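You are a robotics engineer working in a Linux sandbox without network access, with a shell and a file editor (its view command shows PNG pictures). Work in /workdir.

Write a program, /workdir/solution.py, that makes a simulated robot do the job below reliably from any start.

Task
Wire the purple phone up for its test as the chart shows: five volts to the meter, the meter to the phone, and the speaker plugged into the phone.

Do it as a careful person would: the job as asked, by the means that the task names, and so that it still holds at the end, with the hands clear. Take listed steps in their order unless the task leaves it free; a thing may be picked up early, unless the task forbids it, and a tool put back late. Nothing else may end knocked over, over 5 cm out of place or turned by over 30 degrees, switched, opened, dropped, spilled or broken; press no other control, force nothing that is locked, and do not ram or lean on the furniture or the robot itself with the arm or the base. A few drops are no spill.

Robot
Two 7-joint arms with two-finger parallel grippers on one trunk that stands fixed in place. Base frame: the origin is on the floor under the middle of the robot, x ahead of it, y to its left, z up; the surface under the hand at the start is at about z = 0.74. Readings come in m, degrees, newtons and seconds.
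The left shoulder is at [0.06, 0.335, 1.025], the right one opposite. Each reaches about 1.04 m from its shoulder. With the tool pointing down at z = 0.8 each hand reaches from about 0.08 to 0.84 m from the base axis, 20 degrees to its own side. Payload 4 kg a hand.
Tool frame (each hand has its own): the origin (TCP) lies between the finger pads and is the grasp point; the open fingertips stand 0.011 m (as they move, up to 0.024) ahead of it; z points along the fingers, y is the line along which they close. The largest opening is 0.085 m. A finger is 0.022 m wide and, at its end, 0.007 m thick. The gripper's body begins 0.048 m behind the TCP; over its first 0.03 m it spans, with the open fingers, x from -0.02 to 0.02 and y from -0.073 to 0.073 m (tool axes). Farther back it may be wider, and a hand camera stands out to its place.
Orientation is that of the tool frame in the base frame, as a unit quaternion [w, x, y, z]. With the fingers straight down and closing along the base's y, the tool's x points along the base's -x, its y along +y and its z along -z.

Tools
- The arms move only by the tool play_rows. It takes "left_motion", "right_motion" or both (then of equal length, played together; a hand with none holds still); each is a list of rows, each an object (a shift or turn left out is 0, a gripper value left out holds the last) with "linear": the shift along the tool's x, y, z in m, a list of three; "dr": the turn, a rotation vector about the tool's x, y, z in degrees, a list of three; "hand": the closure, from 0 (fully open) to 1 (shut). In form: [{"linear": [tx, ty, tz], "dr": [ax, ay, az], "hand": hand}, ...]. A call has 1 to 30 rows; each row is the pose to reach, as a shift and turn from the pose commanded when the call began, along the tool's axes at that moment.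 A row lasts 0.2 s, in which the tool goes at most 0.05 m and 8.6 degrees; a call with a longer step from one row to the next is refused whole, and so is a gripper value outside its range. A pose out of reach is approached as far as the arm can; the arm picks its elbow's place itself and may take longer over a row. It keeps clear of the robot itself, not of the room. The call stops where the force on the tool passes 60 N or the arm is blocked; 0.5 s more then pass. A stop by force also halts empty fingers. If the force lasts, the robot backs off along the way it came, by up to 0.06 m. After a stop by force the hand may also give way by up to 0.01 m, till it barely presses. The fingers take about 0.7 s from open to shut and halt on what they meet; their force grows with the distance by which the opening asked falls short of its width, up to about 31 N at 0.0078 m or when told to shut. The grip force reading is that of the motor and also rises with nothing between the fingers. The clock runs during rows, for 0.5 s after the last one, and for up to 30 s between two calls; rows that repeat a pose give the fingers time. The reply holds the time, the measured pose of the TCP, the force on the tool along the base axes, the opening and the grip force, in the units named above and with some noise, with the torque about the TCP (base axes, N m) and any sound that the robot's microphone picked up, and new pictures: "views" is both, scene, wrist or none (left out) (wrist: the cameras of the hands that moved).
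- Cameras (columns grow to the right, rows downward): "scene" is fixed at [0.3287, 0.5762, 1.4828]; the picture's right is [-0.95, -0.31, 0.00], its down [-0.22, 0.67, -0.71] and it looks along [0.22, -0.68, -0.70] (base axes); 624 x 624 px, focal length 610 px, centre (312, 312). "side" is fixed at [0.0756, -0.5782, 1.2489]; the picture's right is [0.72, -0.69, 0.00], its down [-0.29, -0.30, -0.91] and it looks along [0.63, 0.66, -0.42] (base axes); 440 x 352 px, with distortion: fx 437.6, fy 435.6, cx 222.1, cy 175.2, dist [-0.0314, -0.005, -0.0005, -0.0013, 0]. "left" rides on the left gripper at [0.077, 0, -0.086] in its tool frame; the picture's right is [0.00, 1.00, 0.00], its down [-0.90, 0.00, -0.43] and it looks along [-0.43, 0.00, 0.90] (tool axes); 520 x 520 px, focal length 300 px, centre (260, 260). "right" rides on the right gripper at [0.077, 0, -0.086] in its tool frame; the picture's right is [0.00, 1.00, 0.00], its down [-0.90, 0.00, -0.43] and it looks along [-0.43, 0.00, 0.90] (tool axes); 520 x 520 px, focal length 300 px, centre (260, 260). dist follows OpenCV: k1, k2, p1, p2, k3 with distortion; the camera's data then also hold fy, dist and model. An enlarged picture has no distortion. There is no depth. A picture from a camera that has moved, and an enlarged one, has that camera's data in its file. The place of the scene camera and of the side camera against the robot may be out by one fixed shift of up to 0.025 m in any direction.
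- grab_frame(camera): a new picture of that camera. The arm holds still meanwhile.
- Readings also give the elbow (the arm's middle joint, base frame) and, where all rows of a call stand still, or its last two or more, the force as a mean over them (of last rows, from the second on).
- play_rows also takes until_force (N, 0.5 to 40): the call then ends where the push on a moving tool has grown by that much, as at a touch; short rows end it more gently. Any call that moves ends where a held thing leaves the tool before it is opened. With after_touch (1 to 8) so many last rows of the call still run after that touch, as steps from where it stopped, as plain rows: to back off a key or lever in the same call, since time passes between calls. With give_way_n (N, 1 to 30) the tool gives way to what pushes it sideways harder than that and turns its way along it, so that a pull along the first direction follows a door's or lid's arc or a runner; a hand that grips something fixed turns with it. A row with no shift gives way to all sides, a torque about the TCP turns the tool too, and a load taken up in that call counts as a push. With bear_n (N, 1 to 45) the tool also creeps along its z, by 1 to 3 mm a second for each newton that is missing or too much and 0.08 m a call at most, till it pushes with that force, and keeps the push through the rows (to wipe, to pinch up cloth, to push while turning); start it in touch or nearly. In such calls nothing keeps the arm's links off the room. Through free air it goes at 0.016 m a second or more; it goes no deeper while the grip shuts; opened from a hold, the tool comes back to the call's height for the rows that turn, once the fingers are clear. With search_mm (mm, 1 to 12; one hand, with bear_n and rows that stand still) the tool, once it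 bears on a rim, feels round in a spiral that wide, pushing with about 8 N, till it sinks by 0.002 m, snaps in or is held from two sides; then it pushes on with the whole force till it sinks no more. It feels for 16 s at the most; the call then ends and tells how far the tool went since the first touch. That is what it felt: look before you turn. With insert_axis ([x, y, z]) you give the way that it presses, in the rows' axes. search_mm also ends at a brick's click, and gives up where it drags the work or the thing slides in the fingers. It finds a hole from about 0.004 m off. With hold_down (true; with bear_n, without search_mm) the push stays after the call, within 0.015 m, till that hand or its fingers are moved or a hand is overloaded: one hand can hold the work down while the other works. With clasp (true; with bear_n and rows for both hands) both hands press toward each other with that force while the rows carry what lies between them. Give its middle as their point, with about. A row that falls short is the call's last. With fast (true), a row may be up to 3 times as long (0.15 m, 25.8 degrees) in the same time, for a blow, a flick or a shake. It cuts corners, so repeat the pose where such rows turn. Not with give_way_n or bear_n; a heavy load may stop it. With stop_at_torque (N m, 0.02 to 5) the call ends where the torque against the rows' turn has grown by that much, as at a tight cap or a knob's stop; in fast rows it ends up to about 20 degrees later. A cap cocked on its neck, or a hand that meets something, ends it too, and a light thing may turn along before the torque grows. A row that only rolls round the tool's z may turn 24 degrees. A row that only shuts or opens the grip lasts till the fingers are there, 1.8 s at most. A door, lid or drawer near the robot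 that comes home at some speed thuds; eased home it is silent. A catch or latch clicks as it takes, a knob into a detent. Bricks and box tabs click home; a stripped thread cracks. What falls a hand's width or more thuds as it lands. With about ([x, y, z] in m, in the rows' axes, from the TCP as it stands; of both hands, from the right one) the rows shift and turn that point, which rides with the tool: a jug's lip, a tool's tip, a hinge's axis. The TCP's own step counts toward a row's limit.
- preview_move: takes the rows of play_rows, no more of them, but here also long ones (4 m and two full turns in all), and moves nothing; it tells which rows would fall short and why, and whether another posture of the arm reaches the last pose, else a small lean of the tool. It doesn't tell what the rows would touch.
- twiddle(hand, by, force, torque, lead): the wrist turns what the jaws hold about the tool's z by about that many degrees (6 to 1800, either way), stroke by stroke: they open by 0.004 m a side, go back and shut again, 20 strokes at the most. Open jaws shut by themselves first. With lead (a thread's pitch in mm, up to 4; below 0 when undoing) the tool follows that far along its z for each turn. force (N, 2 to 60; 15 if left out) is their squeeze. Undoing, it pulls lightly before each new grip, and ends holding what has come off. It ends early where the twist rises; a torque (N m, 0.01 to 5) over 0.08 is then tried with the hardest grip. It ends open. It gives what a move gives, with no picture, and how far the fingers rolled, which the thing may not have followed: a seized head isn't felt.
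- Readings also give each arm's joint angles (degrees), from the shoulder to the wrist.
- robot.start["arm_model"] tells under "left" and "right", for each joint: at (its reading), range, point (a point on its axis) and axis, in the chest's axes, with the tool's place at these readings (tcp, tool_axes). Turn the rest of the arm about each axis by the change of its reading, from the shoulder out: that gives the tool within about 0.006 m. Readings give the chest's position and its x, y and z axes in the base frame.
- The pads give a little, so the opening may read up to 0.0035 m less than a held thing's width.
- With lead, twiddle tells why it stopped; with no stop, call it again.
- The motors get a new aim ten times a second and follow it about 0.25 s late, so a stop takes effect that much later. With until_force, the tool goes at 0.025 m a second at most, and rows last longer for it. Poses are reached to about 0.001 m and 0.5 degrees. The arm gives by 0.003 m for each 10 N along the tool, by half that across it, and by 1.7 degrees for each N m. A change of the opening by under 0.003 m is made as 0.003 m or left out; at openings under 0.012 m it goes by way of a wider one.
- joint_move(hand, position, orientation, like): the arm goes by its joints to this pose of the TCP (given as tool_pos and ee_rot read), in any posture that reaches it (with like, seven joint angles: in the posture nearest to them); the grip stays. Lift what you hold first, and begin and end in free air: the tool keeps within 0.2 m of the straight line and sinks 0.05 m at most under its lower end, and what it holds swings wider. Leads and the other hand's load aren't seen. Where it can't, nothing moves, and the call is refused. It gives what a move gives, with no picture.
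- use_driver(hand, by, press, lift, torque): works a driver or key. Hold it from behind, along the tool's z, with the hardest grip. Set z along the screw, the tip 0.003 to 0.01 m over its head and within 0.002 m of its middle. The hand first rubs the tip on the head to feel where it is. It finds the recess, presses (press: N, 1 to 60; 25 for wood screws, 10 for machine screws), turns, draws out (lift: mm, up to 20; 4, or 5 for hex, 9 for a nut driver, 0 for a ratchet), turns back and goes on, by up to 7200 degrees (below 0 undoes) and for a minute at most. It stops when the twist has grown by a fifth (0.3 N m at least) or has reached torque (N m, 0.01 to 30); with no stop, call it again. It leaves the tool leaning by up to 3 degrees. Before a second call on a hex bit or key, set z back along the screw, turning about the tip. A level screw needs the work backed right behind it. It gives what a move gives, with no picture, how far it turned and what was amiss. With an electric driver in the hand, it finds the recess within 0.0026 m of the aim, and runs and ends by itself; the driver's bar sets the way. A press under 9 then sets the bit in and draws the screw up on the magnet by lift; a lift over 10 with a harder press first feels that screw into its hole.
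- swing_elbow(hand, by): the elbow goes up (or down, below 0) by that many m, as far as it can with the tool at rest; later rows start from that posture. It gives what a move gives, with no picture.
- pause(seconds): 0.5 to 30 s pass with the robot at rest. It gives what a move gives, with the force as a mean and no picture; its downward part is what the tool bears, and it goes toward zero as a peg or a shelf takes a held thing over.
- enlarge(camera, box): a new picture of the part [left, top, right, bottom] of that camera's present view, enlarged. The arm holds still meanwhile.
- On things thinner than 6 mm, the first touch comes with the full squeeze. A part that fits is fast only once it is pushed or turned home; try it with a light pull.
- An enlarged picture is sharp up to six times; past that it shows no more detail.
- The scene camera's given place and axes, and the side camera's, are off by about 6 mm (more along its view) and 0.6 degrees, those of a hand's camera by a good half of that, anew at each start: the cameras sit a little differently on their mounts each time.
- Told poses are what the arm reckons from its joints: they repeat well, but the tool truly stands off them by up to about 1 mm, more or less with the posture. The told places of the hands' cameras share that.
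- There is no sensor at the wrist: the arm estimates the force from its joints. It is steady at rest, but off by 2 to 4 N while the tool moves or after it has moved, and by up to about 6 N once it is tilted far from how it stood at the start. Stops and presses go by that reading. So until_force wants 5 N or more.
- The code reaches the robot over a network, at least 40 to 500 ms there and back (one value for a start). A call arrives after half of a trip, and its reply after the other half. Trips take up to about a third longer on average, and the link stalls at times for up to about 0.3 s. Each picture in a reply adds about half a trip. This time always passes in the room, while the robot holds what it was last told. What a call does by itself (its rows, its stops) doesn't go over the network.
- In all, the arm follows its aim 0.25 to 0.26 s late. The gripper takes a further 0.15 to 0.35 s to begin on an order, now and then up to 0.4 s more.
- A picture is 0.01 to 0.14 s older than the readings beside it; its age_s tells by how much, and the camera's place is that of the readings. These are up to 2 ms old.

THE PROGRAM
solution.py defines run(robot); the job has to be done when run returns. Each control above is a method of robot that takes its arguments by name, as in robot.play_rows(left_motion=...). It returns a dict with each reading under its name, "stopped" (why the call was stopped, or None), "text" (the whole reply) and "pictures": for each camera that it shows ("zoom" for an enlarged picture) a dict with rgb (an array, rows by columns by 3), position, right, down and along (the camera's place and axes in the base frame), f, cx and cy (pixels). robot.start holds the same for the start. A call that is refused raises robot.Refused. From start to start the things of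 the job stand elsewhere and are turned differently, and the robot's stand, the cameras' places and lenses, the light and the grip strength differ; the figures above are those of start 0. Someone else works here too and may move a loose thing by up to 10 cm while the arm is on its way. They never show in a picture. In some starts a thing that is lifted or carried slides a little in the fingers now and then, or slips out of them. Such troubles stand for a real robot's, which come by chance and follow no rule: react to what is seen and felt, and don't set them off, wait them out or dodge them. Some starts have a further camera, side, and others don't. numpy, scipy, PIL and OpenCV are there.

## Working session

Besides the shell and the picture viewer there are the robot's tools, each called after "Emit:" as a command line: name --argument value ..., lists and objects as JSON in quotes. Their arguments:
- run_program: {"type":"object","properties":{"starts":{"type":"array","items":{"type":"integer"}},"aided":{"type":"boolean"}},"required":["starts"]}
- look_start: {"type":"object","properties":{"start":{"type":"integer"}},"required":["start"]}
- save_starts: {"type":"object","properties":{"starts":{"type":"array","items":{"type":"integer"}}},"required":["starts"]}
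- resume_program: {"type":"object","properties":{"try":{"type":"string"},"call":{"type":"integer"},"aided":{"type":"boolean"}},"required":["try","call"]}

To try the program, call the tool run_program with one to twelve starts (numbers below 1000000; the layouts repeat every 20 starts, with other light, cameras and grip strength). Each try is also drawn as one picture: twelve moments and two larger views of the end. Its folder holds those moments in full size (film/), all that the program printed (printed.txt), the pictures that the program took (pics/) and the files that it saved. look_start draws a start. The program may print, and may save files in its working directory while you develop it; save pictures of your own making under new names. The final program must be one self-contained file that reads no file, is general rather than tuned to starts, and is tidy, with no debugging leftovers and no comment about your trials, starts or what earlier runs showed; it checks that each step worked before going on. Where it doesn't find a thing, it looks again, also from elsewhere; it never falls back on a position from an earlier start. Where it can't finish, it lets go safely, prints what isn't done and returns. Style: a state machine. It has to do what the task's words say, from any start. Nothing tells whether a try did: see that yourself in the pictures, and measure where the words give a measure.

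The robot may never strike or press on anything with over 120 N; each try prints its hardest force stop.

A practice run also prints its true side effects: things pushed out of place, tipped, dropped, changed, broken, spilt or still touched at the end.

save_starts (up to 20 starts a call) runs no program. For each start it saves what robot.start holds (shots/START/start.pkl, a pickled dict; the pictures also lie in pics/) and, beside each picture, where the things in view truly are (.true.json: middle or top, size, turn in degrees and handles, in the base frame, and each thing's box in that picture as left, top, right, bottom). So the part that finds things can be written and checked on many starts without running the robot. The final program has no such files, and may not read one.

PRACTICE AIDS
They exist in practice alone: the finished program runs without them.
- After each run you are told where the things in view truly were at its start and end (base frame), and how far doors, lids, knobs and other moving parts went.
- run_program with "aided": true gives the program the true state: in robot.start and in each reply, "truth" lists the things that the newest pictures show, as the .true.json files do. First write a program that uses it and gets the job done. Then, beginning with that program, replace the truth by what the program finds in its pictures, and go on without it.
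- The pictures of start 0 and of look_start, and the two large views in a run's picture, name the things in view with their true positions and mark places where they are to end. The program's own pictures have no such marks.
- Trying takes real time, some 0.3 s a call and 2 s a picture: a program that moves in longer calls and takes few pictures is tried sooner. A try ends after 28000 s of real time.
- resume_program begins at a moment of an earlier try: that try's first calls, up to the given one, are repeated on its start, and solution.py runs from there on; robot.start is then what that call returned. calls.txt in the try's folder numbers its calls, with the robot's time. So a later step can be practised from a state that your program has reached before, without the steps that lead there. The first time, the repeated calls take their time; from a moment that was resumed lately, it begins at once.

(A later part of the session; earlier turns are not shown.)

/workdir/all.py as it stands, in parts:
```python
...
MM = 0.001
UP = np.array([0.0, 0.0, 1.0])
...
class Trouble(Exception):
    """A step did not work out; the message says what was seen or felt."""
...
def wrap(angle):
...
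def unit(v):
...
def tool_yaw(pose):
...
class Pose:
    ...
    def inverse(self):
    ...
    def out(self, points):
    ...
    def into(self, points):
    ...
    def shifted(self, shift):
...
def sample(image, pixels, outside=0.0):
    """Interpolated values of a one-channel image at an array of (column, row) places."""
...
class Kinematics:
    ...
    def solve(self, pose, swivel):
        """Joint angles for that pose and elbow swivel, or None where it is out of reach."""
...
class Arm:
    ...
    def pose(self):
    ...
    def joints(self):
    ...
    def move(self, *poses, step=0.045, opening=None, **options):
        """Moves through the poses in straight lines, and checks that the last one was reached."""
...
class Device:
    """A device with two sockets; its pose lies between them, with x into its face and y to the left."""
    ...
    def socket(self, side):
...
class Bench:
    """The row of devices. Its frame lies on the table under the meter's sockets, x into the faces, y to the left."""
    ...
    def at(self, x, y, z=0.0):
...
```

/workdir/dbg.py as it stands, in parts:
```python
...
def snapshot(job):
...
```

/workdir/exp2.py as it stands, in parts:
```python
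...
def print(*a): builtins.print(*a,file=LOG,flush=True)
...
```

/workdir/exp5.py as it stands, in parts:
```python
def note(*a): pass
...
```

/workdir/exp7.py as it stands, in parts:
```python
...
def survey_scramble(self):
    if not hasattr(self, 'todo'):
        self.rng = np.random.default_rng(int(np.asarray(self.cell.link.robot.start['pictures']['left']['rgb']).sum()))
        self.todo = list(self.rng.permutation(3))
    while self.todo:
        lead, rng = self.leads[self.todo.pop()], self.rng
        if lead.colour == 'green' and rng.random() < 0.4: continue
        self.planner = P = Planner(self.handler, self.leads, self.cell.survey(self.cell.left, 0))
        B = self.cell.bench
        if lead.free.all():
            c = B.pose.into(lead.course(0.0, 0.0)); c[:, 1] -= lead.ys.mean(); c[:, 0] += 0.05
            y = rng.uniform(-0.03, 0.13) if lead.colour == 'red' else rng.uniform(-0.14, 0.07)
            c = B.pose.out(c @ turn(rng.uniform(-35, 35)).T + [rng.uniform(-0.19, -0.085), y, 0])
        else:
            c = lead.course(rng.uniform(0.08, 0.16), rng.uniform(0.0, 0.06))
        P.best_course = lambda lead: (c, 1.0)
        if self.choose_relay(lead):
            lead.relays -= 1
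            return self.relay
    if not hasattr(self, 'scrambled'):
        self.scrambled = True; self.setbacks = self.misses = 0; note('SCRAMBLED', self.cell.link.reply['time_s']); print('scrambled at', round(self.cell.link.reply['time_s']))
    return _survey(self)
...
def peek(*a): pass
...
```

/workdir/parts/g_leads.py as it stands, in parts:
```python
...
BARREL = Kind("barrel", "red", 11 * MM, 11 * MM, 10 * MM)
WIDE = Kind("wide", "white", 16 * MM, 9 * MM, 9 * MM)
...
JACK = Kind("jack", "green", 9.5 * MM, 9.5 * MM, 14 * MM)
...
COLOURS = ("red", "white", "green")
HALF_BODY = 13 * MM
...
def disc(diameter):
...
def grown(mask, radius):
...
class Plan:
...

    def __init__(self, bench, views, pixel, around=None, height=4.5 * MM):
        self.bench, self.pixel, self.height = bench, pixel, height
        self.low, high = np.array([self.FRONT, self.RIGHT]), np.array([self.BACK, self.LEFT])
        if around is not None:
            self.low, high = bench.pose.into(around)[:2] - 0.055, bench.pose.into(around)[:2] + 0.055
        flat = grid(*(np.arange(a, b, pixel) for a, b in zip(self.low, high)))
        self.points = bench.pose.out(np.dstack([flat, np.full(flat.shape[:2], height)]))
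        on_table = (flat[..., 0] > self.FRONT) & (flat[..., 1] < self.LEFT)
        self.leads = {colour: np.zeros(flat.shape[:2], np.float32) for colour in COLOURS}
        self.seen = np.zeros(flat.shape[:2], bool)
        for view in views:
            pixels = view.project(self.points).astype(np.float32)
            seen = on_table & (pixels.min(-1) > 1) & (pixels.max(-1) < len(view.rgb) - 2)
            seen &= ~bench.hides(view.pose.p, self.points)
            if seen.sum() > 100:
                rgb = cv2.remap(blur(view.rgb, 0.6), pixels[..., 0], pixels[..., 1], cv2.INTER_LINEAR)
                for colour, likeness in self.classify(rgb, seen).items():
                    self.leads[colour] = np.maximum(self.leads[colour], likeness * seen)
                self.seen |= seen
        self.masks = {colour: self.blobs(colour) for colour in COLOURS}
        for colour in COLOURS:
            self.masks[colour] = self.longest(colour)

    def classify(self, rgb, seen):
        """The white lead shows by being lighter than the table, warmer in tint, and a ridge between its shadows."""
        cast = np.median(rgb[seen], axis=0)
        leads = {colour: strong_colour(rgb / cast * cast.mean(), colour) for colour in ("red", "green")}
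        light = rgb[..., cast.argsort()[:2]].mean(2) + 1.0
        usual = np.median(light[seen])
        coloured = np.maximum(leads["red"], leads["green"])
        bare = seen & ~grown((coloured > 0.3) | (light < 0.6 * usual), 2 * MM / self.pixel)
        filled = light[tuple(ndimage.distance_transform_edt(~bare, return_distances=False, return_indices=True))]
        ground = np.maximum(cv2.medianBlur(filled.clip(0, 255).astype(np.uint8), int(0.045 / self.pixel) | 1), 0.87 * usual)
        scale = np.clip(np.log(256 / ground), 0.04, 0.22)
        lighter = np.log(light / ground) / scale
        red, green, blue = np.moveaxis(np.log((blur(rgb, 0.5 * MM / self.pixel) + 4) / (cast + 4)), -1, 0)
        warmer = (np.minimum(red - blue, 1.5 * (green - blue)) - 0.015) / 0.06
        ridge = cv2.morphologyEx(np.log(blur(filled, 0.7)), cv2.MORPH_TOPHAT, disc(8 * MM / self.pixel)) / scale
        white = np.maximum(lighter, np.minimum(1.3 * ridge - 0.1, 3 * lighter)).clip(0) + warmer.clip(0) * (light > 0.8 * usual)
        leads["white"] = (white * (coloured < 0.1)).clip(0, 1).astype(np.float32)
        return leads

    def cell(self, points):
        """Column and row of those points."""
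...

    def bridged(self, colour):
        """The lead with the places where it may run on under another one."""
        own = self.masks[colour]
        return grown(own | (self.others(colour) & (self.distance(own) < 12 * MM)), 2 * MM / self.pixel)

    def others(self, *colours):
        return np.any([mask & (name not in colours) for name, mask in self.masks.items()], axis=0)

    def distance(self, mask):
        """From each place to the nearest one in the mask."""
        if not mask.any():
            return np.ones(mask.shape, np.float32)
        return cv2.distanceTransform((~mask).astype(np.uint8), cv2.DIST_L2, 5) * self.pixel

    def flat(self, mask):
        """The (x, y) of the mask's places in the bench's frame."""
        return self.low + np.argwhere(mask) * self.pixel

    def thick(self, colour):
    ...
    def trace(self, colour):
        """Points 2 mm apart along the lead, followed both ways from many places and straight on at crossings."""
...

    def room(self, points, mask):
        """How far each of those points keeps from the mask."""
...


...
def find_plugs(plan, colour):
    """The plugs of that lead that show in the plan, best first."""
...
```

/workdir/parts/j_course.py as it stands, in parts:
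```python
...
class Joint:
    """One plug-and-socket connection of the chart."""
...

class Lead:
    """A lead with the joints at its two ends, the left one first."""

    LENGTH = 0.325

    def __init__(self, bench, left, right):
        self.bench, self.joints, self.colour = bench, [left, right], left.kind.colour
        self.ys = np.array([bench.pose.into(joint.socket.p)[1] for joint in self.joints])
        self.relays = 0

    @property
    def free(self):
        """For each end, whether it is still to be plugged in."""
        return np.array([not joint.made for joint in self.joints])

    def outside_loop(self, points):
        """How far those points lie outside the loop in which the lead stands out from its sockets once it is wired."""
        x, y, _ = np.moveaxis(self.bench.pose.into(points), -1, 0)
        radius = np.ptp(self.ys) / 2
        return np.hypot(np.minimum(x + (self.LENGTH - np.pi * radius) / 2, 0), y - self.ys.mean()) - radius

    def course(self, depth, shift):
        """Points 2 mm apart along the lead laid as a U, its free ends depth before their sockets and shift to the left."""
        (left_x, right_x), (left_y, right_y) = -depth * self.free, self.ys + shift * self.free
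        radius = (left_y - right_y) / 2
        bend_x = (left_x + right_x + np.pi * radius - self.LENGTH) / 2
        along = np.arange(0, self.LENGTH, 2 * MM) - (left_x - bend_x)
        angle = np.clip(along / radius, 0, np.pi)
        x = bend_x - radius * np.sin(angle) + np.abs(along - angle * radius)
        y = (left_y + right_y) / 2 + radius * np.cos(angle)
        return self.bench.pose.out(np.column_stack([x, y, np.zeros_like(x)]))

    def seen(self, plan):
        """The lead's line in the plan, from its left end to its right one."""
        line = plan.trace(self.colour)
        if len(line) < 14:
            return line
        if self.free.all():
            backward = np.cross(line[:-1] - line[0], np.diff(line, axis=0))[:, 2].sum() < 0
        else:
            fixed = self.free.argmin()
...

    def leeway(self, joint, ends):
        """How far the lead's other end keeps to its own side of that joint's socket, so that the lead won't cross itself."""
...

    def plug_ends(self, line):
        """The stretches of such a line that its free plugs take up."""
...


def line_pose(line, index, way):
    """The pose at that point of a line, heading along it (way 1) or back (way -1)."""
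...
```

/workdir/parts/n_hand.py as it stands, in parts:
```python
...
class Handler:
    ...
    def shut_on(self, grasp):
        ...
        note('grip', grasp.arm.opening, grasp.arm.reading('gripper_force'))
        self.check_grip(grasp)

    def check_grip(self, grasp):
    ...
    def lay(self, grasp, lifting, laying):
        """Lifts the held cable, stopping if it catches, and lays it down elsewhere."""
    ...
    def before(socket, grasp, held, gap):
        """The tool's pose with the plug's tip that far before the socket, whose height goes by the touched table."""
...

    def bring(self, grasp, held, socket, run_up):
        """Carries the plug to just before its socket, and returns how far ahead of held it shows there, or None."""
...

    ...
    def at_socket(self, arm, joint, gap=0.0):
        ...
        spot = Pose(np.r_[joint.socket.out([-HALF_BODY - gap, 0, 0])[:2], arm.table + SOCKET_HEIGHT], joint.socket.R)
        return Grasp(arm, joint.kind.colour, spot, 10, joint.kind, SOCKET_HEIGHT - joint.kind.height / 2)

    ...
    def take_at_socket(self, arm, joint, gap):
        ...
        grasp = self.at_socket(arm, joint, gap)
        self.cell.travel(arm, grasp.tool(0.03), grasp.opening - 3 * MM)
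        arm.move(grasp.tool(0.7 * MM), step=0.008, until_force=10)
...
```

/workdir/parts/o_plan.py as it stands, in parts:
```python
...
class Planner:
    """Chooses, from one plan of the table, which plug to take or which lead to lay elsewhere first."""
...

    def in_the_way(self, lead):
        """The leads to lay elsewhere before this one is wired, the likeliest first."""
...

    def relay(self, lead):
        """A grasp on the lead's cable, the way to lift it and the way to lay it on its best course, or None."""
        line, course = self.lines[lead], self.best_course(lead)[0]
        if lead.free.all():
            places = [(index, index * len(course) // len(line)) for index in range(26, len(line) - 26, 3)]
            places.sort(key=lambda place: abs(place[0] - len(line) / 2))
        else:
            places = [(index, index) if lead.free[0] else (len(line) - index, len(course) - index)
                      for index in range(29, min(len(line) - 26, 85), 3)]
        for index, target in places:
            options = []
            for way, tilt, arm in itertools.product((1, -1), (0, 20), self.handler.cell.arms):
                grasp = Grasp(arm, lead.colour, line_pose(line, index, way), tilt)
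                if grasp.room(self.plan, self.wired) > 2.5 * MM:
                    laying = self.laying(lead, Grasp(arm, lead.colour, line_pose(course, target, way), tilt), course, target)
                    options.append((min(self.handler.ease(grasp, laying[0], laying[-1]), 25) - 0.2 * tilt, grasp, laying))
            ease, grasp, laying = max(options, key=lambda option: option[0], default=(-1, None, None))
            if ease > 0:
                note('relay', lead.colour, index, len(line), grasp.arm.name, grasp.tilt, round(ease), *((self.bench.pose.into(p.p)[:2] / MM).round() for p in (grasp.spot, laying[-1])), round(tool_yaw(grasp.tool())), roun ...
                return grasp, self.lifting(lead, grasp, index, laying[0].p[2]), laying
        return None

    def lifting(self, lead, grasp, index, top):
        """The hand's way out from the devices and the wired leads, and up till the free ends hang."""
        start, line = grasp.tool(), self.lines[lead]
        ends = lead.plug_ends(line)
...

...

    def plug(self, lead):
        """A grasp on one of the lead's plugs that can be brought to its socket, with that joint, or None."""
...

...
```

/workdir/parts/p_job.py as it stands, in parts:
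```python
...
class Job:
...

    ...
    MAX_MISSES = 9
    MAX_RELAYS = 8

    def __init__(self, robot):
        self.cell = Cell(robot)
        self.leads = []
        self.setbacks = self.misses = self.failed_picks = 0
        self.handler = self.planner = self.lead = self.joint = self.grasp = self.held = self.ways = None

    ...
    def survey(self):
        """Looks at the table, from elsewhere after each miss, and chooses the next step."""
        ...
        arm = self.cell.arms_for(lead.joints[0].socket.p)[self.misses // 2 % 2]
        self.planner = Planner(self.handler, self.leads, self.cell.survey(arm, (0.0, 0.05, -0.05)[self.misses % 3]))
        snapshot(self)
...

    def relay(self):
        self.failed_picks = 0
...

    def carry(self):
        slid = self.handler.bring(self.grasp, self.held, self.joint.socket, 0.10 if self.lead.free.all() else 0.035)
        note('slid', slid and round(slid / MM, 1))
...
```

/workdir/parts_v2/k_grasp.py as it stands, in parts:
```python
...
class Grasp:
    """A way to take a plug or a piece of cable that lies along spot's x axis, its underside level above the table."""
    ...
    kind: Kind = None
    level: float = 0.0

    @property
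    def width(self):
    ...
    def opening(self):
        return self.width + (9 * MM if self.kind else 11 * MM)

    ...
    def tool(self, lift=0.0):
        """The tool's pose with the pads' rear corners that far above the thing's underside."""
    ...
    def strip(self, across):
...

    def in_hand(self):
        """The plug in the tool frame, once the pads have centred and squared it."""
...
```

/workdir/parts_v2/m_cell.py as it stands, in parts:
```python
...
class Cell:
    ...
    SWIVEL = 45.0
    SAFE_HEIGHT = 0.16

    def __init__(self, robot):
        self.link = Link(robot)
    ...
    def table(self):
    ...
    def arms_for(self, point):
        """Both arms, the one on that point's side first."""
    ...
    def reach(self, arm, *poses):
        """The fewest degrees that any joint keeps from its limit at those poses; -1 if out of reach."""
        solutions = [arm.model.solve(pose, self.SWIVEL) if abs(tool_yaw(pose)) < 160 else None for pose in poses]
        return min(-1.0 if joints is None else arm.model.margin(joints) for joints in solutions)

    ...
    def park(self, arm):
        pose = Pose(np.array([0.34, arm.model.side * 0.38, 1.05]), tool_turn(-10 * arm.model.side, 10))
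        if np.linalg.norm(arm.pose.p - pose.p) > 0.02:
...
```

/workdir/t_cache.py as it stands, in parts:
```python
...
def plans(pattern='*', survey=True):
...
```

View /workdir/v/a.png

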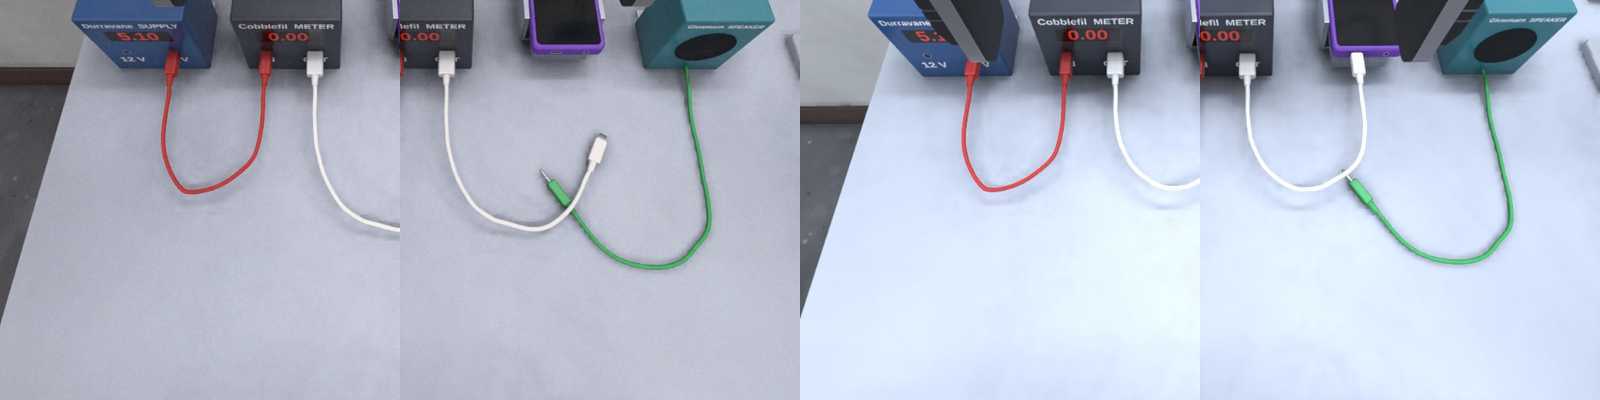

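```bash
cd /workdir && cat > ed.py <<'E'
def sub(f,a,b):
    s=open('/workdir/parts/'+f).read(); assert s.count(a)==1,(f,a,s.count(a)); open('/workdir/parts/'+f,'w').write(s.replace(a,b))
def between(f,a,b,new):
    s=open('/workdir/parts/'+f).read(); i=s.index(a); j=s.index(b,i) if b else len(s); open('/workdir/parts/'+f,'w').write(s[:i]+new+s[j:])
E
python3 - <<'E'
from ed import *
sub('g_leads.py','''        warmer = (np.minimum(red - blue, 1.5 * (green - blue)) - 0.015) / 0.06
''','''        tint = np.minimum(red - blue, 1.5 * (green - blue)).clip(0)
        warmer = (cv2.morphologyEx(tint, cv2.MORPH_TOPHAT, disc(24 * MM / self.pixel)) - 0.015) / 0.06
''')
sub('g_leads.py','''    def flat(self, mask):
        """The (x, y) of the mask's places in the bench's frame."""
        return self.low + np.argwhere(mask) * self.pixel
''','''    def stroke(self, start, end, width):
        """The mask of a straight piece between two points."""
        start, end = self.cell([start, end]).round().astype(int).tolist()
        return cv2.line(np.zeros(self.seen.shape, np.uint8), start, end, 1, int(width / self.pixel)) > 0
''')

between('j_course.py','class Lead:','    def seen(','''class Lead:
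    """A lead with the joints at its two ends, the left one first."""

    def __init__(self, bench, left, right):
        self.bench, self.joints, self.colour = bench, [left, right], left.kind.colour
        self.length = 0.345 if self.colour == "green" else 0.32
        self.ys = np.array([bench.pose.into(joint.socket.p)[1] for joint in self.joints])
        self.radius = np.ptp(self.ys) / 2
        self.tried = []

    @property
    def free(self):
        """For each end, whether it is still to be plugged in."""
        return np.array([not joint.made for joint in self.joints])

    @property
    def relays(self):
        return len(self.tried)

    def outside_loop(self, points):
        """How far those points lie outside the loop in which the lead stands out from its sockets once it is wired."""
        x, y, _ = np.moveaxis(self.bench.pose.into(points), -1, 0)
        return np.hypot(np.minimum(x + (self.length - np.pi * self.radius) / 2, 0), y - self.ys.mean()) - self.radius

    def course(self, end, start, straight, radius, bend):
        """Points 2 mm apart, from left to right, along a U that has that end at start and runs straight out from it."""
        angle = np.clip((np.arange(0, self.length, 2 * MM) - straight) / radius, 0, bend)
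        steps = 2 * MM * np.column_stack([-np.cos(angle), (2 * end - 1) * np.sin(angle), 0 * angle])
        return self.bench.pose.out(np.r_[start, 0.0] + steps.cumsum(0))[::1 - 2 * end]

    def courses(self):
        """The ways in which the lead can lie with its free plugs clear of the devices; a single free end splays outward."""
        if self.free.all():
            return [self.course(0, (-depth, self.ys[0] + shift), (self.length - np.pi * self.radius) / 2, self.radius, np.pi)
                    for depth in (0.07, 0.09, 0.11) for shift in np.arange(-0.03, 0.065, 0.01)]
        end = self.free.argmin()
        courses = [self.course(end, (0.0, self.ys[end]), self.length - 0.06 - radius * bend, radius, bend)
                   for radius in np.arange(0.028, 0.06, 0.006) for bend in np.radians(np.arange(115, 190, 10))]
        return [course for course in courses if -0.18 < self.bench.pose.into(self.plug_ends(course))[:, 0].max() < -0.08]

    def detour(self, course):
        """How far the course's free ends lie from a handy place before their sockets."""
        x, y, _ = self.bench.pose.into(course[[0, -1]]).T
        return (0.8 * np.abs(x + 0.09) + np.abs(y - self.ys))[self.free].mean()

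''')
sub('j_course.py','''    def plug_ends(self, line):''','''    def tips(self, plan, line):
        """The mask of the metal tips at that line's free ends."""
        mask = np.zeros_like(plan.seen)
        for joint, end in zip(self.joints, (line, line[::-1])):
            if not joint.made and len(line) >= 14:
                mask |= plan.stroke(end[0], end[0] + unit(end[0] - end[10]) * joint.kind.tip, 0.55 * joint.kind.width)
        return mask

    def plug_ends(self, line):''')

sub('k_grasp.py','''    level: float = 0.0
''','''    level: float = 0.0
    slack: float = 10 * MM
''')
sub('k_grasp.py','''        return self.width + (9 * MM if self.kind else 11 * MM)''','''        return self.width + self.slack''')
between('k_grasp.py','    def room(self','    def in_hand','''    def room(self, plan, others, wired):
        """How far the fingers keep from their own lead and the others, and the closed fingertips from the wired ones."""
        fingers = self.strip(np.outer((-1, 1), self.opening / 2 + np.linspace(0, 8 * MM, 5)))
        gap = self.strip(np.linspace(-0.5, 0.5, 11) * self.opening)
        return min(plan.room(fingers, others | plan.masks[self.colour]).min(), plan.room(gap, others).min(),
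                   *(lead.outside_loop(self.strip([-9 * MM, 9 * MM])).min() for lead in wired))

''')

sub('m_cell.py','''        solutions = [arm.model.solve(pose, self.SWIVEL) if abs(tool_yaw(pose)) < 160 else None for pose in poses]
''','''        if any(abs(tool_yaw(pose)) > 160 or -arm.model.side * pose.p[1] > self.ACROSS for pose in poses):
            return -1.0
        solutions = [arm.model.solve(pose, self.SWIVEL) for pose in poses]
''')
sub('m_cell.py','''    SAFE_HEIGHT = 0.16
''','''    SAFE_HEIGHT = 0.16
    ACROSS = 0.21
''')
sub('m_cell.py','[0.34, arm.model.side * 0.38, 1.05]','[0.32, arm.model.side * 0.50, 1.05]')

between('n_hand.py','    def bring(','        self.check_grip(grasp)\n        return self.offset','''    def bring(self, grasp, held, socket, run_up, wired):
        """Draws the plug clear, carries it to its socket, and returns how far ahead of held it shows there, or None."""
        arm, tip = grasp.arm, grasp.spot.out([HALF_BODY + grasp.kind.tip, 0.0, 0.0])
        hooked = np.clip(0.015 - min((lead.outside_loop(tip) for lead in wired), default=1.0), 0.0, 0.035)
        start = arm.pose.shifted(-1.3 * hooked * grasp.spot.R[:, 0])
        staging = self.before(socket, grasp, held, run_up).shifted(UP * 0.02)
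        away = self.back * np.clip(self.bench.pose.into(start.p)[0] + 0.06, 0.0, 0.04)
        arm.move(start.shifted(UP * 0.008), start.shifted(away + UP * (staging.p[2] - start.p[2])), staging,
                 self.before(socket, grasp, held, 0.02), self.before(socket, grasp, held, 7 * MM), step=0.02)
''')

between('o_plan.py','    def __init__','    def in_the_way','''    def __init__(self, handler, leads, plan, failed):
        self.handler, self.bench, self.leads, self.plan, self.failed = handler, handler.bench, leads, plan, failed
        self.wired = [lead for lead in leads if not lead.free.any()]
        self.lines = {lead: lead.seen(plan) for lead in leads if lead.free.any()}
        self.masks = {lead: plan.masks[lead.colour] | lead.tips(plan, line) for lead, line in self.lines.items()}

    def others(self, lead):
        """The mask of the other leads that lie on the table."""
        return np.any([mask & (other is not lead) for other, mask in self.masks.items()], axis=0)

    def failures(self, spot):
        """How often taking hold at that spot has gone wrong."""
        return sum(np.linalg.norm(spot.p - place) < 12 * MM for place in self.failed)

    def covered(self, lead, by):
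        """The length over which the lead runs under the other one."""
        return sample(self.plan.masks[by.colour].astype(float), self.plan.cell(self.lines[lead])).sum() * 2 * MM

    def near(self, lead):
        """The lead itself, and the unwired ones that lie near it or on its course."""
        places = np.concatenate([self.lines[lead], self.best_course(lead)[0]])
        return [lead] + [other for other, mask in self.masks.items()
                         if other is not lead and self.plan.room(places, mask).min() < 0.025]

    def best_course(self, lead, shunned=()):
        """Where to lay the lead so that it has the most room, not with its ends as in a shunned line; and that room."""
        earlier, courses = self.leads[:self.leads.index(lead)], np.array(lead.courses())
        rooms = np.minimum(self.plan.room(courses, self.others(lead)), 0.028)
        plugs = np.array([min(lead.plug_ends(room).min(), 1.0,
                              *(other.outside_loop(lead.plug_ends(course)).min() - 0.008 for other in earlier))
                          for course, room in zip(courses, rooms)])
        costs = [0.05 * lead.detour(course) + 0.04 * sum(lead.alike(course, line) for line in shunned) for course in courses]
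        best = (plugs + rooms.min(1) + rooms.mean(1) - costs).argmax()
        return courses[best], min(plugs[best], rooms[best].min())

    def worth_moving(self, leads):
        """Those leads, with the ones first that have a free course to go to and don't lie on it yet."""
        def drawback(lead):
            course, room = self.best_course(lead)
            return (room < 6 * MM) + lead.alike(course, self.lines[lead]) + 0.4 * lead.relays

        return sorted((lead for lead in leads if len(self.lines[lead]) >= 50), key=drawback)

''')
sub('j_course.py','''    def seen(self, plan):''','''    def alike(self, line, other):
        """Whether two lines have their free ends at about the same places."""
        return np.linalg.norm((line[[0, -1]] - other[[0, -1]])[self.free], axis=1).max() < 0.02

    def seen(self, plan):''')
between('o_plan.py','    def relay(self','    def lifting','''    def relay(self, lead):
        """A grasp on the lead's cable, a new course for it, the way to lift it and the way to lay it there; or None."""
        line, others = self.lines[lead], self.others(lead)
        course = self.best_course(lead, [line, *lead.tried])[0]
        if lead.free.all():
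            places = [(index, index * len(course) // len(line)) for index in range(26, len(line) - 26, 3)]
            places.sort(key=lambda place: abs(place[0] - len(line) / 2))
        else:
            places = [(index, index) if lead.free[0] else (len(line) - index, len(course) - index)
                      for index in range(26, min(len(line) - 26, 85), 3)]
        for index, target in places:
            options = []
            for way, tilt, arm in itertools.product((1, -1), (0, 20), self.handler.cell.arms):
                grasp = Grasp(arm, lead.colour, line_pose(line, index, way), tilt)
                if not self.failures(grasp.spot) and grasp.room(self.plan, others, self.wired) > 2.5 * MM:
                    laying = self.laying(lead, replace(grasp, spot=line_pose(course, target, way)), course, target)
                    ease = min(self.handler.ease(grasp, laying[0], laying[-1]), 25) - 0.2 * tilt
                    options.append((ease, arm.model.side * grasp.spot.p[1], grasp, laying))
            ease, _, grasp, laying = max(options, key=lambda option: option[:2], default=(-1, 0, None, None))
            if ease > 0:
                note('relay', lead.colour, index, len(line), grasp.arm.name, grasp.tilt, round(ease), *((self.bench.pose.into(p.p)[:2] / MM).round() for p in (grasp.spot, laying[-1])), round(tool_yaw(grasp.tool())), round(tool_yaw(laying[-1])), 'ends', *(self.bench.pose.into(course[[0, -1]][lead.free])[:, :2] / MM).round())
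                return grasp, course, self.lifting(lead, grasp, index, laying[0].p[2]), laying
        return None

''')
between('o_plan.py','    def plug(self',None,'''    def pairs(self, lead):
        """The lead's free joints, each with a plug that shows for it, in the order in which to try them."""
        plugs = [plug for plug in find_plugs(self.plan, lead.colour) if plug.score > 0.55 and self.failures(plug.pose) < 2]
        note('plugs', [(p.kind.name, round(p.score, 2), (self.bench.pose.into(p.pose.p)[:2] / MM).round(), round(wrap(p.pose.yaw - self.bench.yaw))) for p in plugs])
        pairs = [(joint, plug) for joint in lead.joints for plug in plugs if plug.kind == joint.kind and not joint.made]
        if not lead.free.all() or len(self.lines[lead]) < 50:
            return pairs
        ends = self.lines[lead][[0, -1]]
        if lead.joints[0].kind == lead.joints[1].kind:
            pairs = [(joint, plug) for joint, plug in pairs[::-1]
                     if joint is lead.joints[np.linalg.norm(ends - plug.pose.p, axis=1).argmin()]]
        pairs = [pair for pair in pairs if lead.leeway(pair[0], ends) > 0 or lead.relays >= 2]
        return sorted(pairs, key=lambda pair: -min(lead.leeway(pair[0], ends), 0.04))

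    def plug(self, lead):
        """A grasp on one of the lead's plugs that can be brought to its socket, with that joint, or None."""
        for (joint, plug), slack, tilt in itertools.product(self.pairs(lead), (9 * MM, 5.5 * MM), (10, 18)):
            for arm in self.handler.cell.arms_for(joint.socket.p):
                grasp = Grasp(arm, lead.colour, plug.pose, tilt, plug.kind, slack=slack)
                goal = joint.socket @ plug.pose.inverse() @ grasp.tool()
                note('  try', joint.name, arm.name, tilt, round(slack / MM), round(grasp.room(self.plan, self.others(lead), self.wired) / MM, 1), round(self.handler.ease(grasp, goal)))
                if grasp.room(self.plan, self.others(lead), self.wired) > MM and self.handler.ease(grasp, goal) > 0:
                    return grasp, joint
        return None

    def free_place(self, joint):
        """A place on the table before that socket with room to lay its plug down."""
        lead = next(lead for lead in self.leads if joint in lead.joints)
        places = np.array([joint.socket.out([x, y, 0.0]) for x in (-0.08, -0.10) for y in (0.0, -0.015, 0.015, -0.03, 0.03)])
        rooms = [self.plan.room(places, self.others(lead)), *(other.outside_loop(places) for other in self.wired if other is not lead)]
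        return places[np.minimum(np.min(rooms, axis=0), 0.028).argmax()]
''')
sub('n_hand.py','''SOCKET_HEIGHT - joint.kind.height / 2)''','''SOCKET_HEIGHT - joint.kind.height / 2, 6 * MM)''')
sub('n_hand.py','''grasp.tool(0.03), grasp.opening - 3 * MM)''','''grasp.tool(0.03), grasp.opening)''')

sub('p_job.py','''        self.leads = []
        self.setbacks = self.misses = self.failed_picks = 0
''','''        self.leads, self.failed = [], []
        self.setbacks = self.misses = 0
''')
between('p_job.py','        self.planner = Planner(','    def carry(','''        plan = self.cell.survey(arm, (0.0, 0.05, -0.05)[self.misses % 3])
        self.planner = Planner(self.handler, self.leads, plan, self.failed)
        snapshot(self)
        if any(self.choose_relay(one) for one in self.planner.in_the_way(lead)):
            return self.relay
        choice = self.planner.plug(lead)
        if choice:
            self.lead, (self.grasp, self.joint) = lead, choice
            return self.pick
        if any(self.choose_relay(one) for one in self.planner.worth_moving(self.planner.near(lead))):
            return self.relay
        self.failed.clear()
        raise Trouble(f"no way to take the {lead.colour} lead was seen")

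    def choose_relay(self, lead):
        choice = lead.relays < self.MAX_RELAYS and self.planner.relay(lead)
        if choice:
            self.joint, (self.grasp, course, *self.ways) = None, choice
            lead.tried.append(course)
        return bool(choice)

    def take(self):
        """Takes the chosen grasp; its spot counts as failed until the fingers hold."""
        self.failed.append(self.grasp.spot.p)
        self.handler.take(self.grasp, self.planner.wired)
        self.failed.clear()

    def relay(self):
        self.take()
        self.handler.lay(self.grasp, *self.ways)
        return self.survey

    def pick(self):
        self.take()
        self.held = self.grasp.in_hand()
        peek(self, 'taken')
        return self.carry

''')
sub('p_job.py','''        slid = self.handler.bring(self.grasp, self.held, self.joint.socket, 0.10 if self.lead.free.all() else 0.035)''','''        run_up = 0.10 if self.lead.free.all() else 0.035
        slid = self.handler.bring(self.grasp, self.held, self.joint.socket, run_up, self.planner.wired)''')
sub('p_job.py','MAX_RELAYS = 8','MAX_RELAYS = 10')
E
grep -n 'others(' parts/*.py | cut -c1-150; grep -n "\.flat(" parts/*.py
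cat > t_course.py <<'E'
from dd import *
B=Bench(*(Device('',(),0,Pose(np.array([.6,y,.782]),np.eye(3))) for y in (.14,0,-.148)))
J=lambda k,y,m=False: Joint('',k,Pose(B.at(0,y,.042),np.eye(3)),m)
im=np.zeros((330,1320,3),'uint8')
for off,cases in ((0,[(BARREL,.116,False,.024,True),(JACK,-.163,False,-.277,True)]),(660,[(WIDE,-.024,True,-.133,False)])):
  for k,y1,m1,y2,m2 in cases:
    L=Lead(B,J(k,y1,m1),J(k,y2,m2)); C=L.courses(); print(k.name,len(C), B.pose.into(B.speaker.p))
    for c in C:
        q=B.pose.into(c)/MM; cv2.polylines(im,[np.c_[off+240-q[:,1],20-q[:,0]].round().astype('int32')],False,(0,200,255),1)
cv2.imwrite('v/a.png',im)
E
python3 t_course.py
```

```text
parts/g_leads.py:118:        return grown(own | (self.others(colour) & (self.distance(own) < 12 * MM)), 2 * MM / self.pixel)
parts/g_leads.py:120:    def others(self, *colours):
parts/o_plan.py:14:    def others(self, lead):
parts/o_plan.py:35:        rooms = np.minimum(self.plan.room(courses, self.others(lead)), 0.028)
parts/o_plan.py:65:        line, others = self.lines[lead], self.others(lead)
parts/o_plan.py:132:                note('  try', joint.name, arm.name, tilt, round(slack / MM), round(grasp.room(self.plan, self.others(lead), self.w
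parts/o_plan.py:133:                if grasp.room(self.plan, self.others(lead), self.wired) > MM and self.handler.ease(grasp, goal) > 0:
parts/o_plan.py:141:        rooms = [self.plan.room(places, self.others(lead)), *(other.outside_loop(places) for other in self.wired if other is not l
barrel 32 [ 0.    -0.277  0.   ]
jack 28 [ 0.    -0.277  0.   ]
wide 32 [ 0.    -0.277  0.   ]
```

View /workdir/v/a.png

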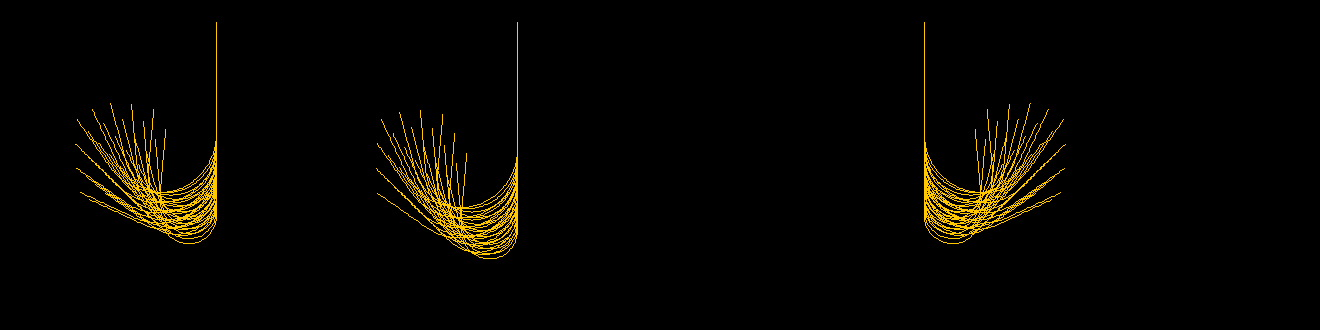

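```bash
cd /workdir && python3 - <<'E'
from ed import *
sub('j_course.py','np.arange(0.028, 0.06, 0.006)','np.arange(0.034, 0.06, 0.005)')
between('g_leads.py','    def bridged(','    def distance(','''    def bridged(self, colour):
        """The lead with the places where it may run on under another one."""
        own, every = self.masks[colour], np.any(list(self.masks.values()), axis=0)
        return grown(every & (self.distance(own) < 12 * MM), 2 * MM / self.pixel)

''')
s=open('exp7.py').read()
s=s.replace("self.cell.survey(self.cell.left, 0))","self.cell.survey(self.cell.left, 0), [])")
s=s.replace("lead.course(0.0, 0.0))","lead.course(0, (0, lead.ys[0]), (lead.length - np.pi * lead.radius) / 2, lead.radius, np.pi))")
s=s.replace("c = lead.course(rng.uniform(0.08, 0.16), rng.uniform(0.0, 0.06))","r, b = rng.uniform(0.045, 0.07), np.radians(rng.uniform(145, 185)); c = lead.course(1, (0, lead.ys[1]), lead.length - 0.06 - r * b, r, b)")
s=s.replace("lambda lead: (c, 1.0)","lambda lead, s=(): (c, 1.0)").replace("lead.relays -= 1","lead.tried.clear()")
open('exp7.py','w').write(s)
E
./mk.sh dbg.py exp7.py; python3 -c "import solution"; python3 - <<'E'
import os; os.chdir('/workdir')
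from t_cache import *
for n,p,e in plans('021_start88'):
    print(n,[int(p.masks[c].sum()*.49) for c in COLOURS],[len(p.trace(c)) for c in COLOURS],[(q.kind.name,round(q.score,2)) for q in find_plugs(p,'white')])
E
```

```text
021_start88:0 [1854, 2093, 1302] [161, 169, 173] [('narrow', np.float64(0.91)), ('wide', np.float64(0.88))]
021_start88:2 [1840, 2115, 1294] [161, 169, 174] [('narrow', np.float64(0.91)), ('wide', np.float64(0.9))]
021_start88:4 [1768, 2143, 1285] [160, 169, 173] [('narrow', np.float64(0.93)), ('wide', np.float64(0.86))]
021_start88:6 [1769, 2151, 1313] [160, 169, 173] [('narrow', np.float64(0.92)), ('wide', np.float64(0.86))]
021_start88:8 [1768, 2075, 1293] [160, 169, 173] [('narrow', np.float64(0.93)), ('wide', np.float64(0.92))]
021_start88:10 [1768, 2066, 1288] [159, 169, 173] [('narrow', np.float64(0.93)), ('wide', np.float64(0.91))]
021_start88:12 [1460, 2086, 1293] [143, 169, 173] [('narrow', np.float64(0.94)), ('wide', np.float64(0.91))]
021_start88:14 [1138, 2078, 1290] [129, 169, 173] [('narrow', np.float64(0.94)), ('wide', np.float64(0.91))]
021_start88:16 [1143, 1674, 1273] [128, 150, 173] [('narrow', np.float64(0.92))]
021_start88:18 [1199, 1883, 1348] [131, 140, 173] [('narrow', np.float64(0.62)), ('narrow', np.float64(0.6))]
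```

Emit:
run_program --starts '[85,88,92,94,81,82,83,84]' --aided true

```text
start 85: the program ran to its end; ended at 442 s after 265 calls; force stops 0; side effects: none; picture: runs/022_start85/film.png
truly, at the start (base frame, m): red lead middle [0.438, 0.234, 0.742]; red barrel plug middle [0.528, 0.252, 0.745], turned -112.0 degrees; red barrel plug middle [0.492, 0.159, 0.745], turned -112.0 degrees; white lead middle [0.452, 0.04, 0.742]; wide white plug middle [0.519, 0.109, 0.744], turned -77.0 degrees; narrow white plug middle [0.541, 0.006, 0.744], turned -77.0 degrees; green lead middle [0.459, -0.112, 0.743]; green jack plug middle [0.507, -0.048, 0.745], turned -101.0 degrees; yellow foam pad middle [0.366, -0.305, 0.744], turned -95.0 degrees; silver pressure plate middle [0.529, -0.325, 0.745], turned -97.0 degrees
truly, at the end (base frame, m): red lead middle [0.517, 0.18, 0.774]; red barrel plug middle [0.6, 0.217, 0.782], turned -97.0 degrees; red barrel plug middle [0.589, 0.126, 0.782], turned -97.0 degrees; white lead middle [0.498, 0.032, 0.774]; wide white plug middle [0.583, 0.078, 0.782], turned -97.0 degrees; narrow white plug middle [0.569, -0.03, 0.782], turned -97.0 degrees; green lead middle [0.486, -0.107, 0.756]; green jack plug middle [0.569, -0.06, 0.782], turned -97.0 degrees; screen press middle [0.43, -0.529, 0.775], turned -97.0 degrees; green rubber bed middle [0.354, -0.4, 0.744], turned -99.0 degrees; yellow foam pad middle [0.366, -0.305, 0.744], turned -95.0 degrees; white touch screen middle [0.485, -0.659, 0.755], turned -98.0 degrees; gold phone body middle [0.518, -0.419, 0.744], turned -96.0 degrees; screen mat middle [0.485, -0.659, 0.747], turned -97.0 degrees; blue cross bar middle [0.441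, -0.737, 0.745], turned -99.0 degrees; silver pressure plate middle [0.529, -0.325, 0.745], turned -97.0 degrees
scrambled at 148
All five plugs are home.

start 88: the program ran to its end; ended at 549 s after 275 calls; force stops 0; side effects: none; picture: runs/022_start88/film.png
truly, at the start (base frame, m): red lead middle [0.598, 0.2, 0.742]; red barrel plug middle [0.669, 0.26, 0.745], turned -83.0 degrees; red barrel plug middle [0.681, 0.16, 0.745], turned -83.0 degrees; white lead middle [0.537, 0.082, 0.742]; wide white plug middle [0.632, 0.083, 0.744], turned -123.0 degrees; narrow white plug middle [0.574, -0.005, 0.744], turned -123.0 degrees; green lead middle [0.559, -0.153, 0.743]; green jack plug middle [0.617, -0.099, 0.745], turned -106.0 degrees; yellow foam pad middle [0.45, -0.338, 0.744], turned -99.0 degrees
truly, at the end (base frame, m): red lead middle [0.636, 0.137, 0.773]; red barrel plug middle [0.72, 0.167, 0.782], turned -101.0 degrees; red barrel plug middle [0.703, 0.076, 0.782], turned -101.0 degrees; white lead middle [0.606, -0.01, 0.774]; wide white plug middle [0.694, 0.029, 0.782], turned -101.0 degrees; narrow white plug middle [0.673, -0.078, 0.782], turned -101.0 degrees; green lead middle [0.584, -0.148, 0.756]; green jack plug middle [0.671, -0.108, 0.782], turned -101.0 degrees; green rubber bed middle [0.433, -0.431, 0.744], turned -103.0 degrees; screen press middle [0.499, -0.566, 0.775], turned -101.0 degrees; yellow foam pad middle [0.45, -0.338, 0.744], turned -99.0 degrees; gold phone body middle [0.595, -0.462, 0.744], turned -100.0 degrees; white touch screen middle [0.545, -0.699, 0.755], turned -102.0 degrees; screen mat middle [0.545, -0.699, 0.747], turned -101.0 degrees; silver pressure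 plate middle [0.612, -0.369, 0.745], turned -101.0 degrees; blue cross bar middle [0.495, -0.774, 0.745], turned -103.0 degrees
scrambled at 175
All five plugs are home.

start 92: the program ran to its end; ended at 396 s after 231 calls; force stops 0; side effects: none; picture: runs/022_start92/film.png
truly, at the start (base frame, m): red lead middle [0.407, 0.183, 0.742]; red barrel plug middle [0.499, 0.173, 0.745], turned -129.0 degrees; red barrel plug middle [0.436, 0.095, 0.745], turned -129.0 degrees; white lead middle [0.366, -0.01, 0.742]; wide white plug middle [0.458, 0.018, 0.744], turned -107.0 degrees; narrow white plug middle [0.426, -0.082, 0.744], turned -107.0 degrees; green lead middle [0.409, -0.26, 0.743]; green jack plug middle [0.447, -0.218, 0.745], turned -98.0 degrees; yellow foam pad middle [0.321, -0.411, 0.744], turned -96.0 degrees; silver pressure plate middle [0.484, -0.435, 0.745], turned -98.0 degrees
truly, at the end (base frame, m): red lead middle [0.487, 0.07, 0.774]; red barrel plug middle [0.571, 0.104, 0.782], turned -99.0 degrees; red barrel plug middle [0.557, 0.013, 0.782], turned -98.0 degrees; white lead middle [0.464, -0.077, 0.774]; wide white plug middle [0.55, -0.035, 0.782], turned -99.0 degrees; narrow white plug middle [0.533, -0.142, 0.782], turned -99.0 degrees; green lead middle [0.448, -0.214, 0.755]; green jack plug middle [0.532, -0.172, 0.782], turned -98.0 degrees; green rubber bed middle [0.307, -0.505, 0.744], turned -100.0 degrees; yellow foam pad middle [0.321, -0.411, 0.744], turned -96.0 degrees; screen press middle [0.379, -0.637, 0.775], turned -98.0 degrees; gold phone body middle [0.47, -0.529, 0.744], turned -97.0 degrees; silver pressure plate middle [0.484, -0.435, 0.745], turned -98.0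 degrees; white touch screen middle [0.43, -0.768, 0.755], turned -99.0 degrees; screen mat middle [0.43, -0.768, 0.747], turned -98.0 degrees; screen press leaflet middle [0.669, -0.68, 0.873], turned -98.0 degrees
scrambled at 159
All five plugs are home.

start 94: the program ran to its end; ended at 411 s after 225 calls; force stops 0; side effects: none; picture: runs/022_start94/film.png
truly, at the start (base frame, m): red lead middle [0.325, 0.261, 0.742]; red barrel plug middle [0.406, 0.305, 0.745], turned -94.0 degrees; red barrel plug middle [0.398, 0.205, 0.745], turned -94.0 degrees; white lead middle [0.364, 0.058, 0.742]; wide white plug middle [0.434, 0.123, 0.744], turned -80.0 degrees; narrow white plug middle [0.451, 0.02, 0.744], turned -80.0 degrees; green lead middle [0.473, -0.128, 0.743]; green jack plug middle [0.485, -0.07, 0.745], turned -82.0 degrees
truly, at the end (base frame, m): red lead middle [0.429, 0.192, 0.773]; red barrel plug middle [0.493, 0.255, 0.782], turned -76.0 degrees; red barrel plug middle [0.515, 0.166, 0.782], turned -76.0 degrees; white lead middle [0.463, 0.047, 0.774]; wide white plug middle [0.527, 0.119, 0.782], turned -76.0 degrees; narrow white plug middle [0.551, 0.013, 0.782], turned -76.0 degrees; green lead middle [0.499, -0.087, 0.757]; green jack plug middle [0.562, -0.015, 0.782], turned -76.0 degrees; green rubber bed middle [0.479, -0.408, 0.744], turned -78.0 degrees; yellow foam pad middle [0.457, -0.316, 0.744], turned -74.0 degrees; screen press middle [0.595, -0.503, 0.775], turned -76.0 degrees
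scrambled at 132
All five plugs are home.

start 81: the program ran to its end; ended at 478 s after 262 calls; force stops 0; side effects: none; picture: runs/022_start81/film.png
truly, at the start (base frame, m): red lead middle [0.482, 0.136, 0.746]; red barrel plug middle [0.572, 0.147, 0.745], turned -115.0 degrees; red barrel plug middle [0.53, 0.056, 0.745], turned -115.0 degrees; white lead middle [0.378, 0.154, 0.742]; wide white plug middle [0.471, 0.177, 0.744], turned -109.0 degrees; narrow white plug middle [0.434, 0.079, 0.744], turned -109.0 degrees; green lead middle [0.447, -0.164, 0.743]; green jack plug middle [0.499, -0.117, 0.745], turned -94.0 degrees; yellow foam pad middle [0.376, -0.349, 0.744], turned -87.0 degrees; silver pressure plate middle [0.541, -0.347, 0.745], turned -89.0 degrees
truly, at the end (base frame, m): red lead middle [0.463, 0.154, 0.777]; red barrel plug middle [0.54, 0.199, 0.782], turned -89.0 degrees; red barrel plug middle [0.541, 0.107, 0.782], turned -89.0 degrees; white lead middle [0.463, 0.003, 0.773]; wide white plug middle [0.541, 0.059, 0.782], turned -89.0 degrees; narrow white plug middle [0.542, -0.05, 0.782], turned -89.0 degrees; green lead middle [0.469, -0.133, 0.756]; green jack plug middle [0.546, -0.08, 0.782], turned -89.0 degrees; green rubber bed middle [0.377, -0.444, 0.744], turned -91.0 degrees; screen press middle [0.469, -0.563, 0.775], turned -89.0 degrees; yellow foam pad middle [0.376, -0.349, 0.744], turned -87.0 degrees; gold phone body middle [0.542, -0.442, 0.744], turned -88.0 degrees; silver pressure plate middle [0.541, -0.347, 0.745], turned -89.0 degrees; white touch screen middle [0.54, -0.684, 0.755], turned -90.0 degrees; screen mat middle [0.54, -0.684, 0.747], turned -89.0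 degrees; blue cross bar middle [0.507, -0.768, 0.745], turned -91.0 degrees
scrambled at 132
Setback: the right arm fell short of its aim.
All five plugs are home.

start 82: the program ran to its end; ended at 355 s after 225 calls; force stops 0; side effects: none; picture: runs/022_start82/film.png
truly, at the start (base frame, m): red lead middle [0.476, 0.094, 0.742]; red barrel plug middle [0.568, 0.098, 0.745], turned -122.0 degrees; red barrel plug middle [0.517, 0.011, 0.745], turned -118.0 degrees; white lead middle [0.482, 0.084, 0.744]; wide white plug middle [0.525, 0.181, 0.745], turned -54.0 degrees; narrow white plug middle [0.579, 0.049, 0.744], turned -75.0 degrees; green lead middle [0.551, -0.156, 0.743]; green jack plug middle [0.605, -0.096, 0.745], turned -97.0 degrees; yellow foam pad middle [0.465, -0.352, 0.744], turned -91.0 degrees
truly, at the end (base frame, m): red lead middle [0.587, 0.143, 0.774]; red barrel plug middle [0.667, 0.184, 0.782], turned -93.0 degrees; red barrel plug middle [0.661, 0.092, 0.782], turned -93.0 degrees; white lead middle [0.577, -0.007, 0.774]; wide white plug middle [0.659, 0.044, 0.782], turned -93.0 degrees; narrow white plug middle [0.651, -0.065, 0.782], turned -93.0 degrees; green lead middle [0.573, -0.146, 0.756]; green jack plug middle [0.654, -0.095, 0.782], turned -93.0 degrees; green rubber bed middle [0.46, -0.447, 0.744], turned -95.0 degrees; yellow foam pad middle [0.465, -0.352, 0.744], turned -91.0 degrees; screen press middle [0.543, -0.572, 0.775], turned -93.0 degrees; gold phone body middle [0.625, -0.456, 0.744], turned -92.0 degrees
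scrambled at 129
All five plugs are home.

start 83: the program ran to its end; ended at 365 s after 240 calls; force stops 0; side effects: none; picture: runs/022_start83/film.png
truly, at the start (base frame, m): red lead middle [0.59, 0.242, 0.742]; red barrel plug middle [0.678, 0.27, 0.745], turned -106.0 degrees; red barrel plug middle [0.652, 0.173, 0.745], turned -106.0 degrees; white lead middle [0.567, 0.074, 0.742]; wide white plug middle [0.663, 0.076, 0.744], turned -122.0 degrees; narrow white plug middle [0.606, -0.012, 0.744], turned -122.0 degrees; green lead middle [0.527, -0.161, 0.743]; green jack plug middle [0.555, -0.095, 0.745], turned -96.0 degrees; yellow foam pad middle [0.442, -0.337, 0.744], turned -97.0 degrees; silver pressure plate middle [0.605, -0.361, 0.745], turned -99.0 degrees; green rubber bed middle [0.428, -0.431, 0.744], turned -101.0 degrees
truly, at the end (base frame, m): red lead middle [0.609, 0.144, 0.774]; red barrel plug middle [0.693, 0.178, 0.782], turned -99.0 degrees; red barrel plug middle [0.679, 0.087, 0.782], turned -98.0 degrees; white lead middle [0.585, -0.003, 0.774]; wide white plug middle [0.672, 0.039, 0.782], turned -99.0 degrees; narrow white plug middle [0.654, -0.068, 0.782], turned -98.0 degrees; green lead middle [0.568, -0.142, 0.757]; green jack plug middle [0.654, -0.098, 0.782], turned -99.0 degrees; green rubber bed middle [0.428, -0.431, 0.744], turned -101.0 degrees; screen press middle [0.499, -0.563, 0.775], turned -99.0 degrees; yellow foam pad middle [0.442, -0.337, 0.744], turned -97.0 degrees; gold phone body middle [0.591, -0.455, 0.744], turned -98.0 degrees; white touch screen middle [0.55, -0.694, 0.755], turned -100.0 degrees; screen mat middle [0.55, -0.694, 0.747], turned -99.0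 degrees; silver pressure plate middle [0.605, -0.361, 0.745], turned -99.0 degrees; blue cross bar middle [0.503, -0.771, 0.745], turned -101.0 degrees
scrambled at 108
All five plugs are home.

start 84: the program ran to its end; ended at 403 s after 247 calls; force stops 0; side effects: none; picture: runs/022_start84/film.png
truly, at the start (base frame, m): red lead middle [0.416, 0.161, 0.742]; red barrel plug middle [0.508, 0.162, 0.745], turned -123.0 degrees; red barrel plug middle [0.454, 0.077, 0.745], turned -122.0 degrees; white lead middle [0.495, -0.113, 0.746]; wide white plug middle [0.587, -0.091, 0.744], turned -109.0 degrees; narrow white plug middle [0.552, -0.19, 0.744], turned -109.0 degrees; green lead middle [0.437, -0.223, 0.743]; green jack plug middle [0.467, -0.152, 0.745], turned -101.0 degrees; silver pressure plate middle [0.511, -0.438, 0.745], turned -98.0 degrees; yellow foam pad middle [0.347, -0.413, 0.744], turned -96.0 degrees; gold phone body middle [0.497, -0.532, 0.744], turned -97.0 degrees; green rubber bed middle [0.334, -0.507, 0.744], turned -100.0 degrees
truly, at the end (base frame, m): red lead middle [0.514, 0.067, 0.774]; red barrel plug middle [0.598, 0.101, 0.782], turned -98.0 degrees; red barrel plug middle [0.584, 0.01, 0.782], turned -98.0 degrees; white lead middle [0.49, -0.079, 0.778]; wide white plug middle [0.577, -0.037, 0.782], turned -98.0 degrees; narrow white plug middle [0.56, -0.144, 0.782], turned -99.0 degrees; green lead middle [0.473, -0.219, 0.757]; green jack plug middle [0.559, -0.175, 0.782], turned -98.0 degrees; green rubber bed middle [0.334, -0.507, 0.744], turned -100.0 degrees; yellow foam pad middle [0.347, -0.413, 0.744], turned -96.0 degrees; screen press middle [0.405, -0.639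, 0.775], turned -98.0 degrees; gold phone body middle [0.497, -0.532, 0.744], turned -97.0 degrees; silver pressure plate middle [0.511, -0.438, 0.745], turned -98.0 degrees; white touch screen middle [0.456, -0.77, 0.755], turned -99.0 degrees; screen mat middle [0.456, -0.77, 0.747], turned -98.0 degrees
scrambled at 156
All five plugs are home.
```

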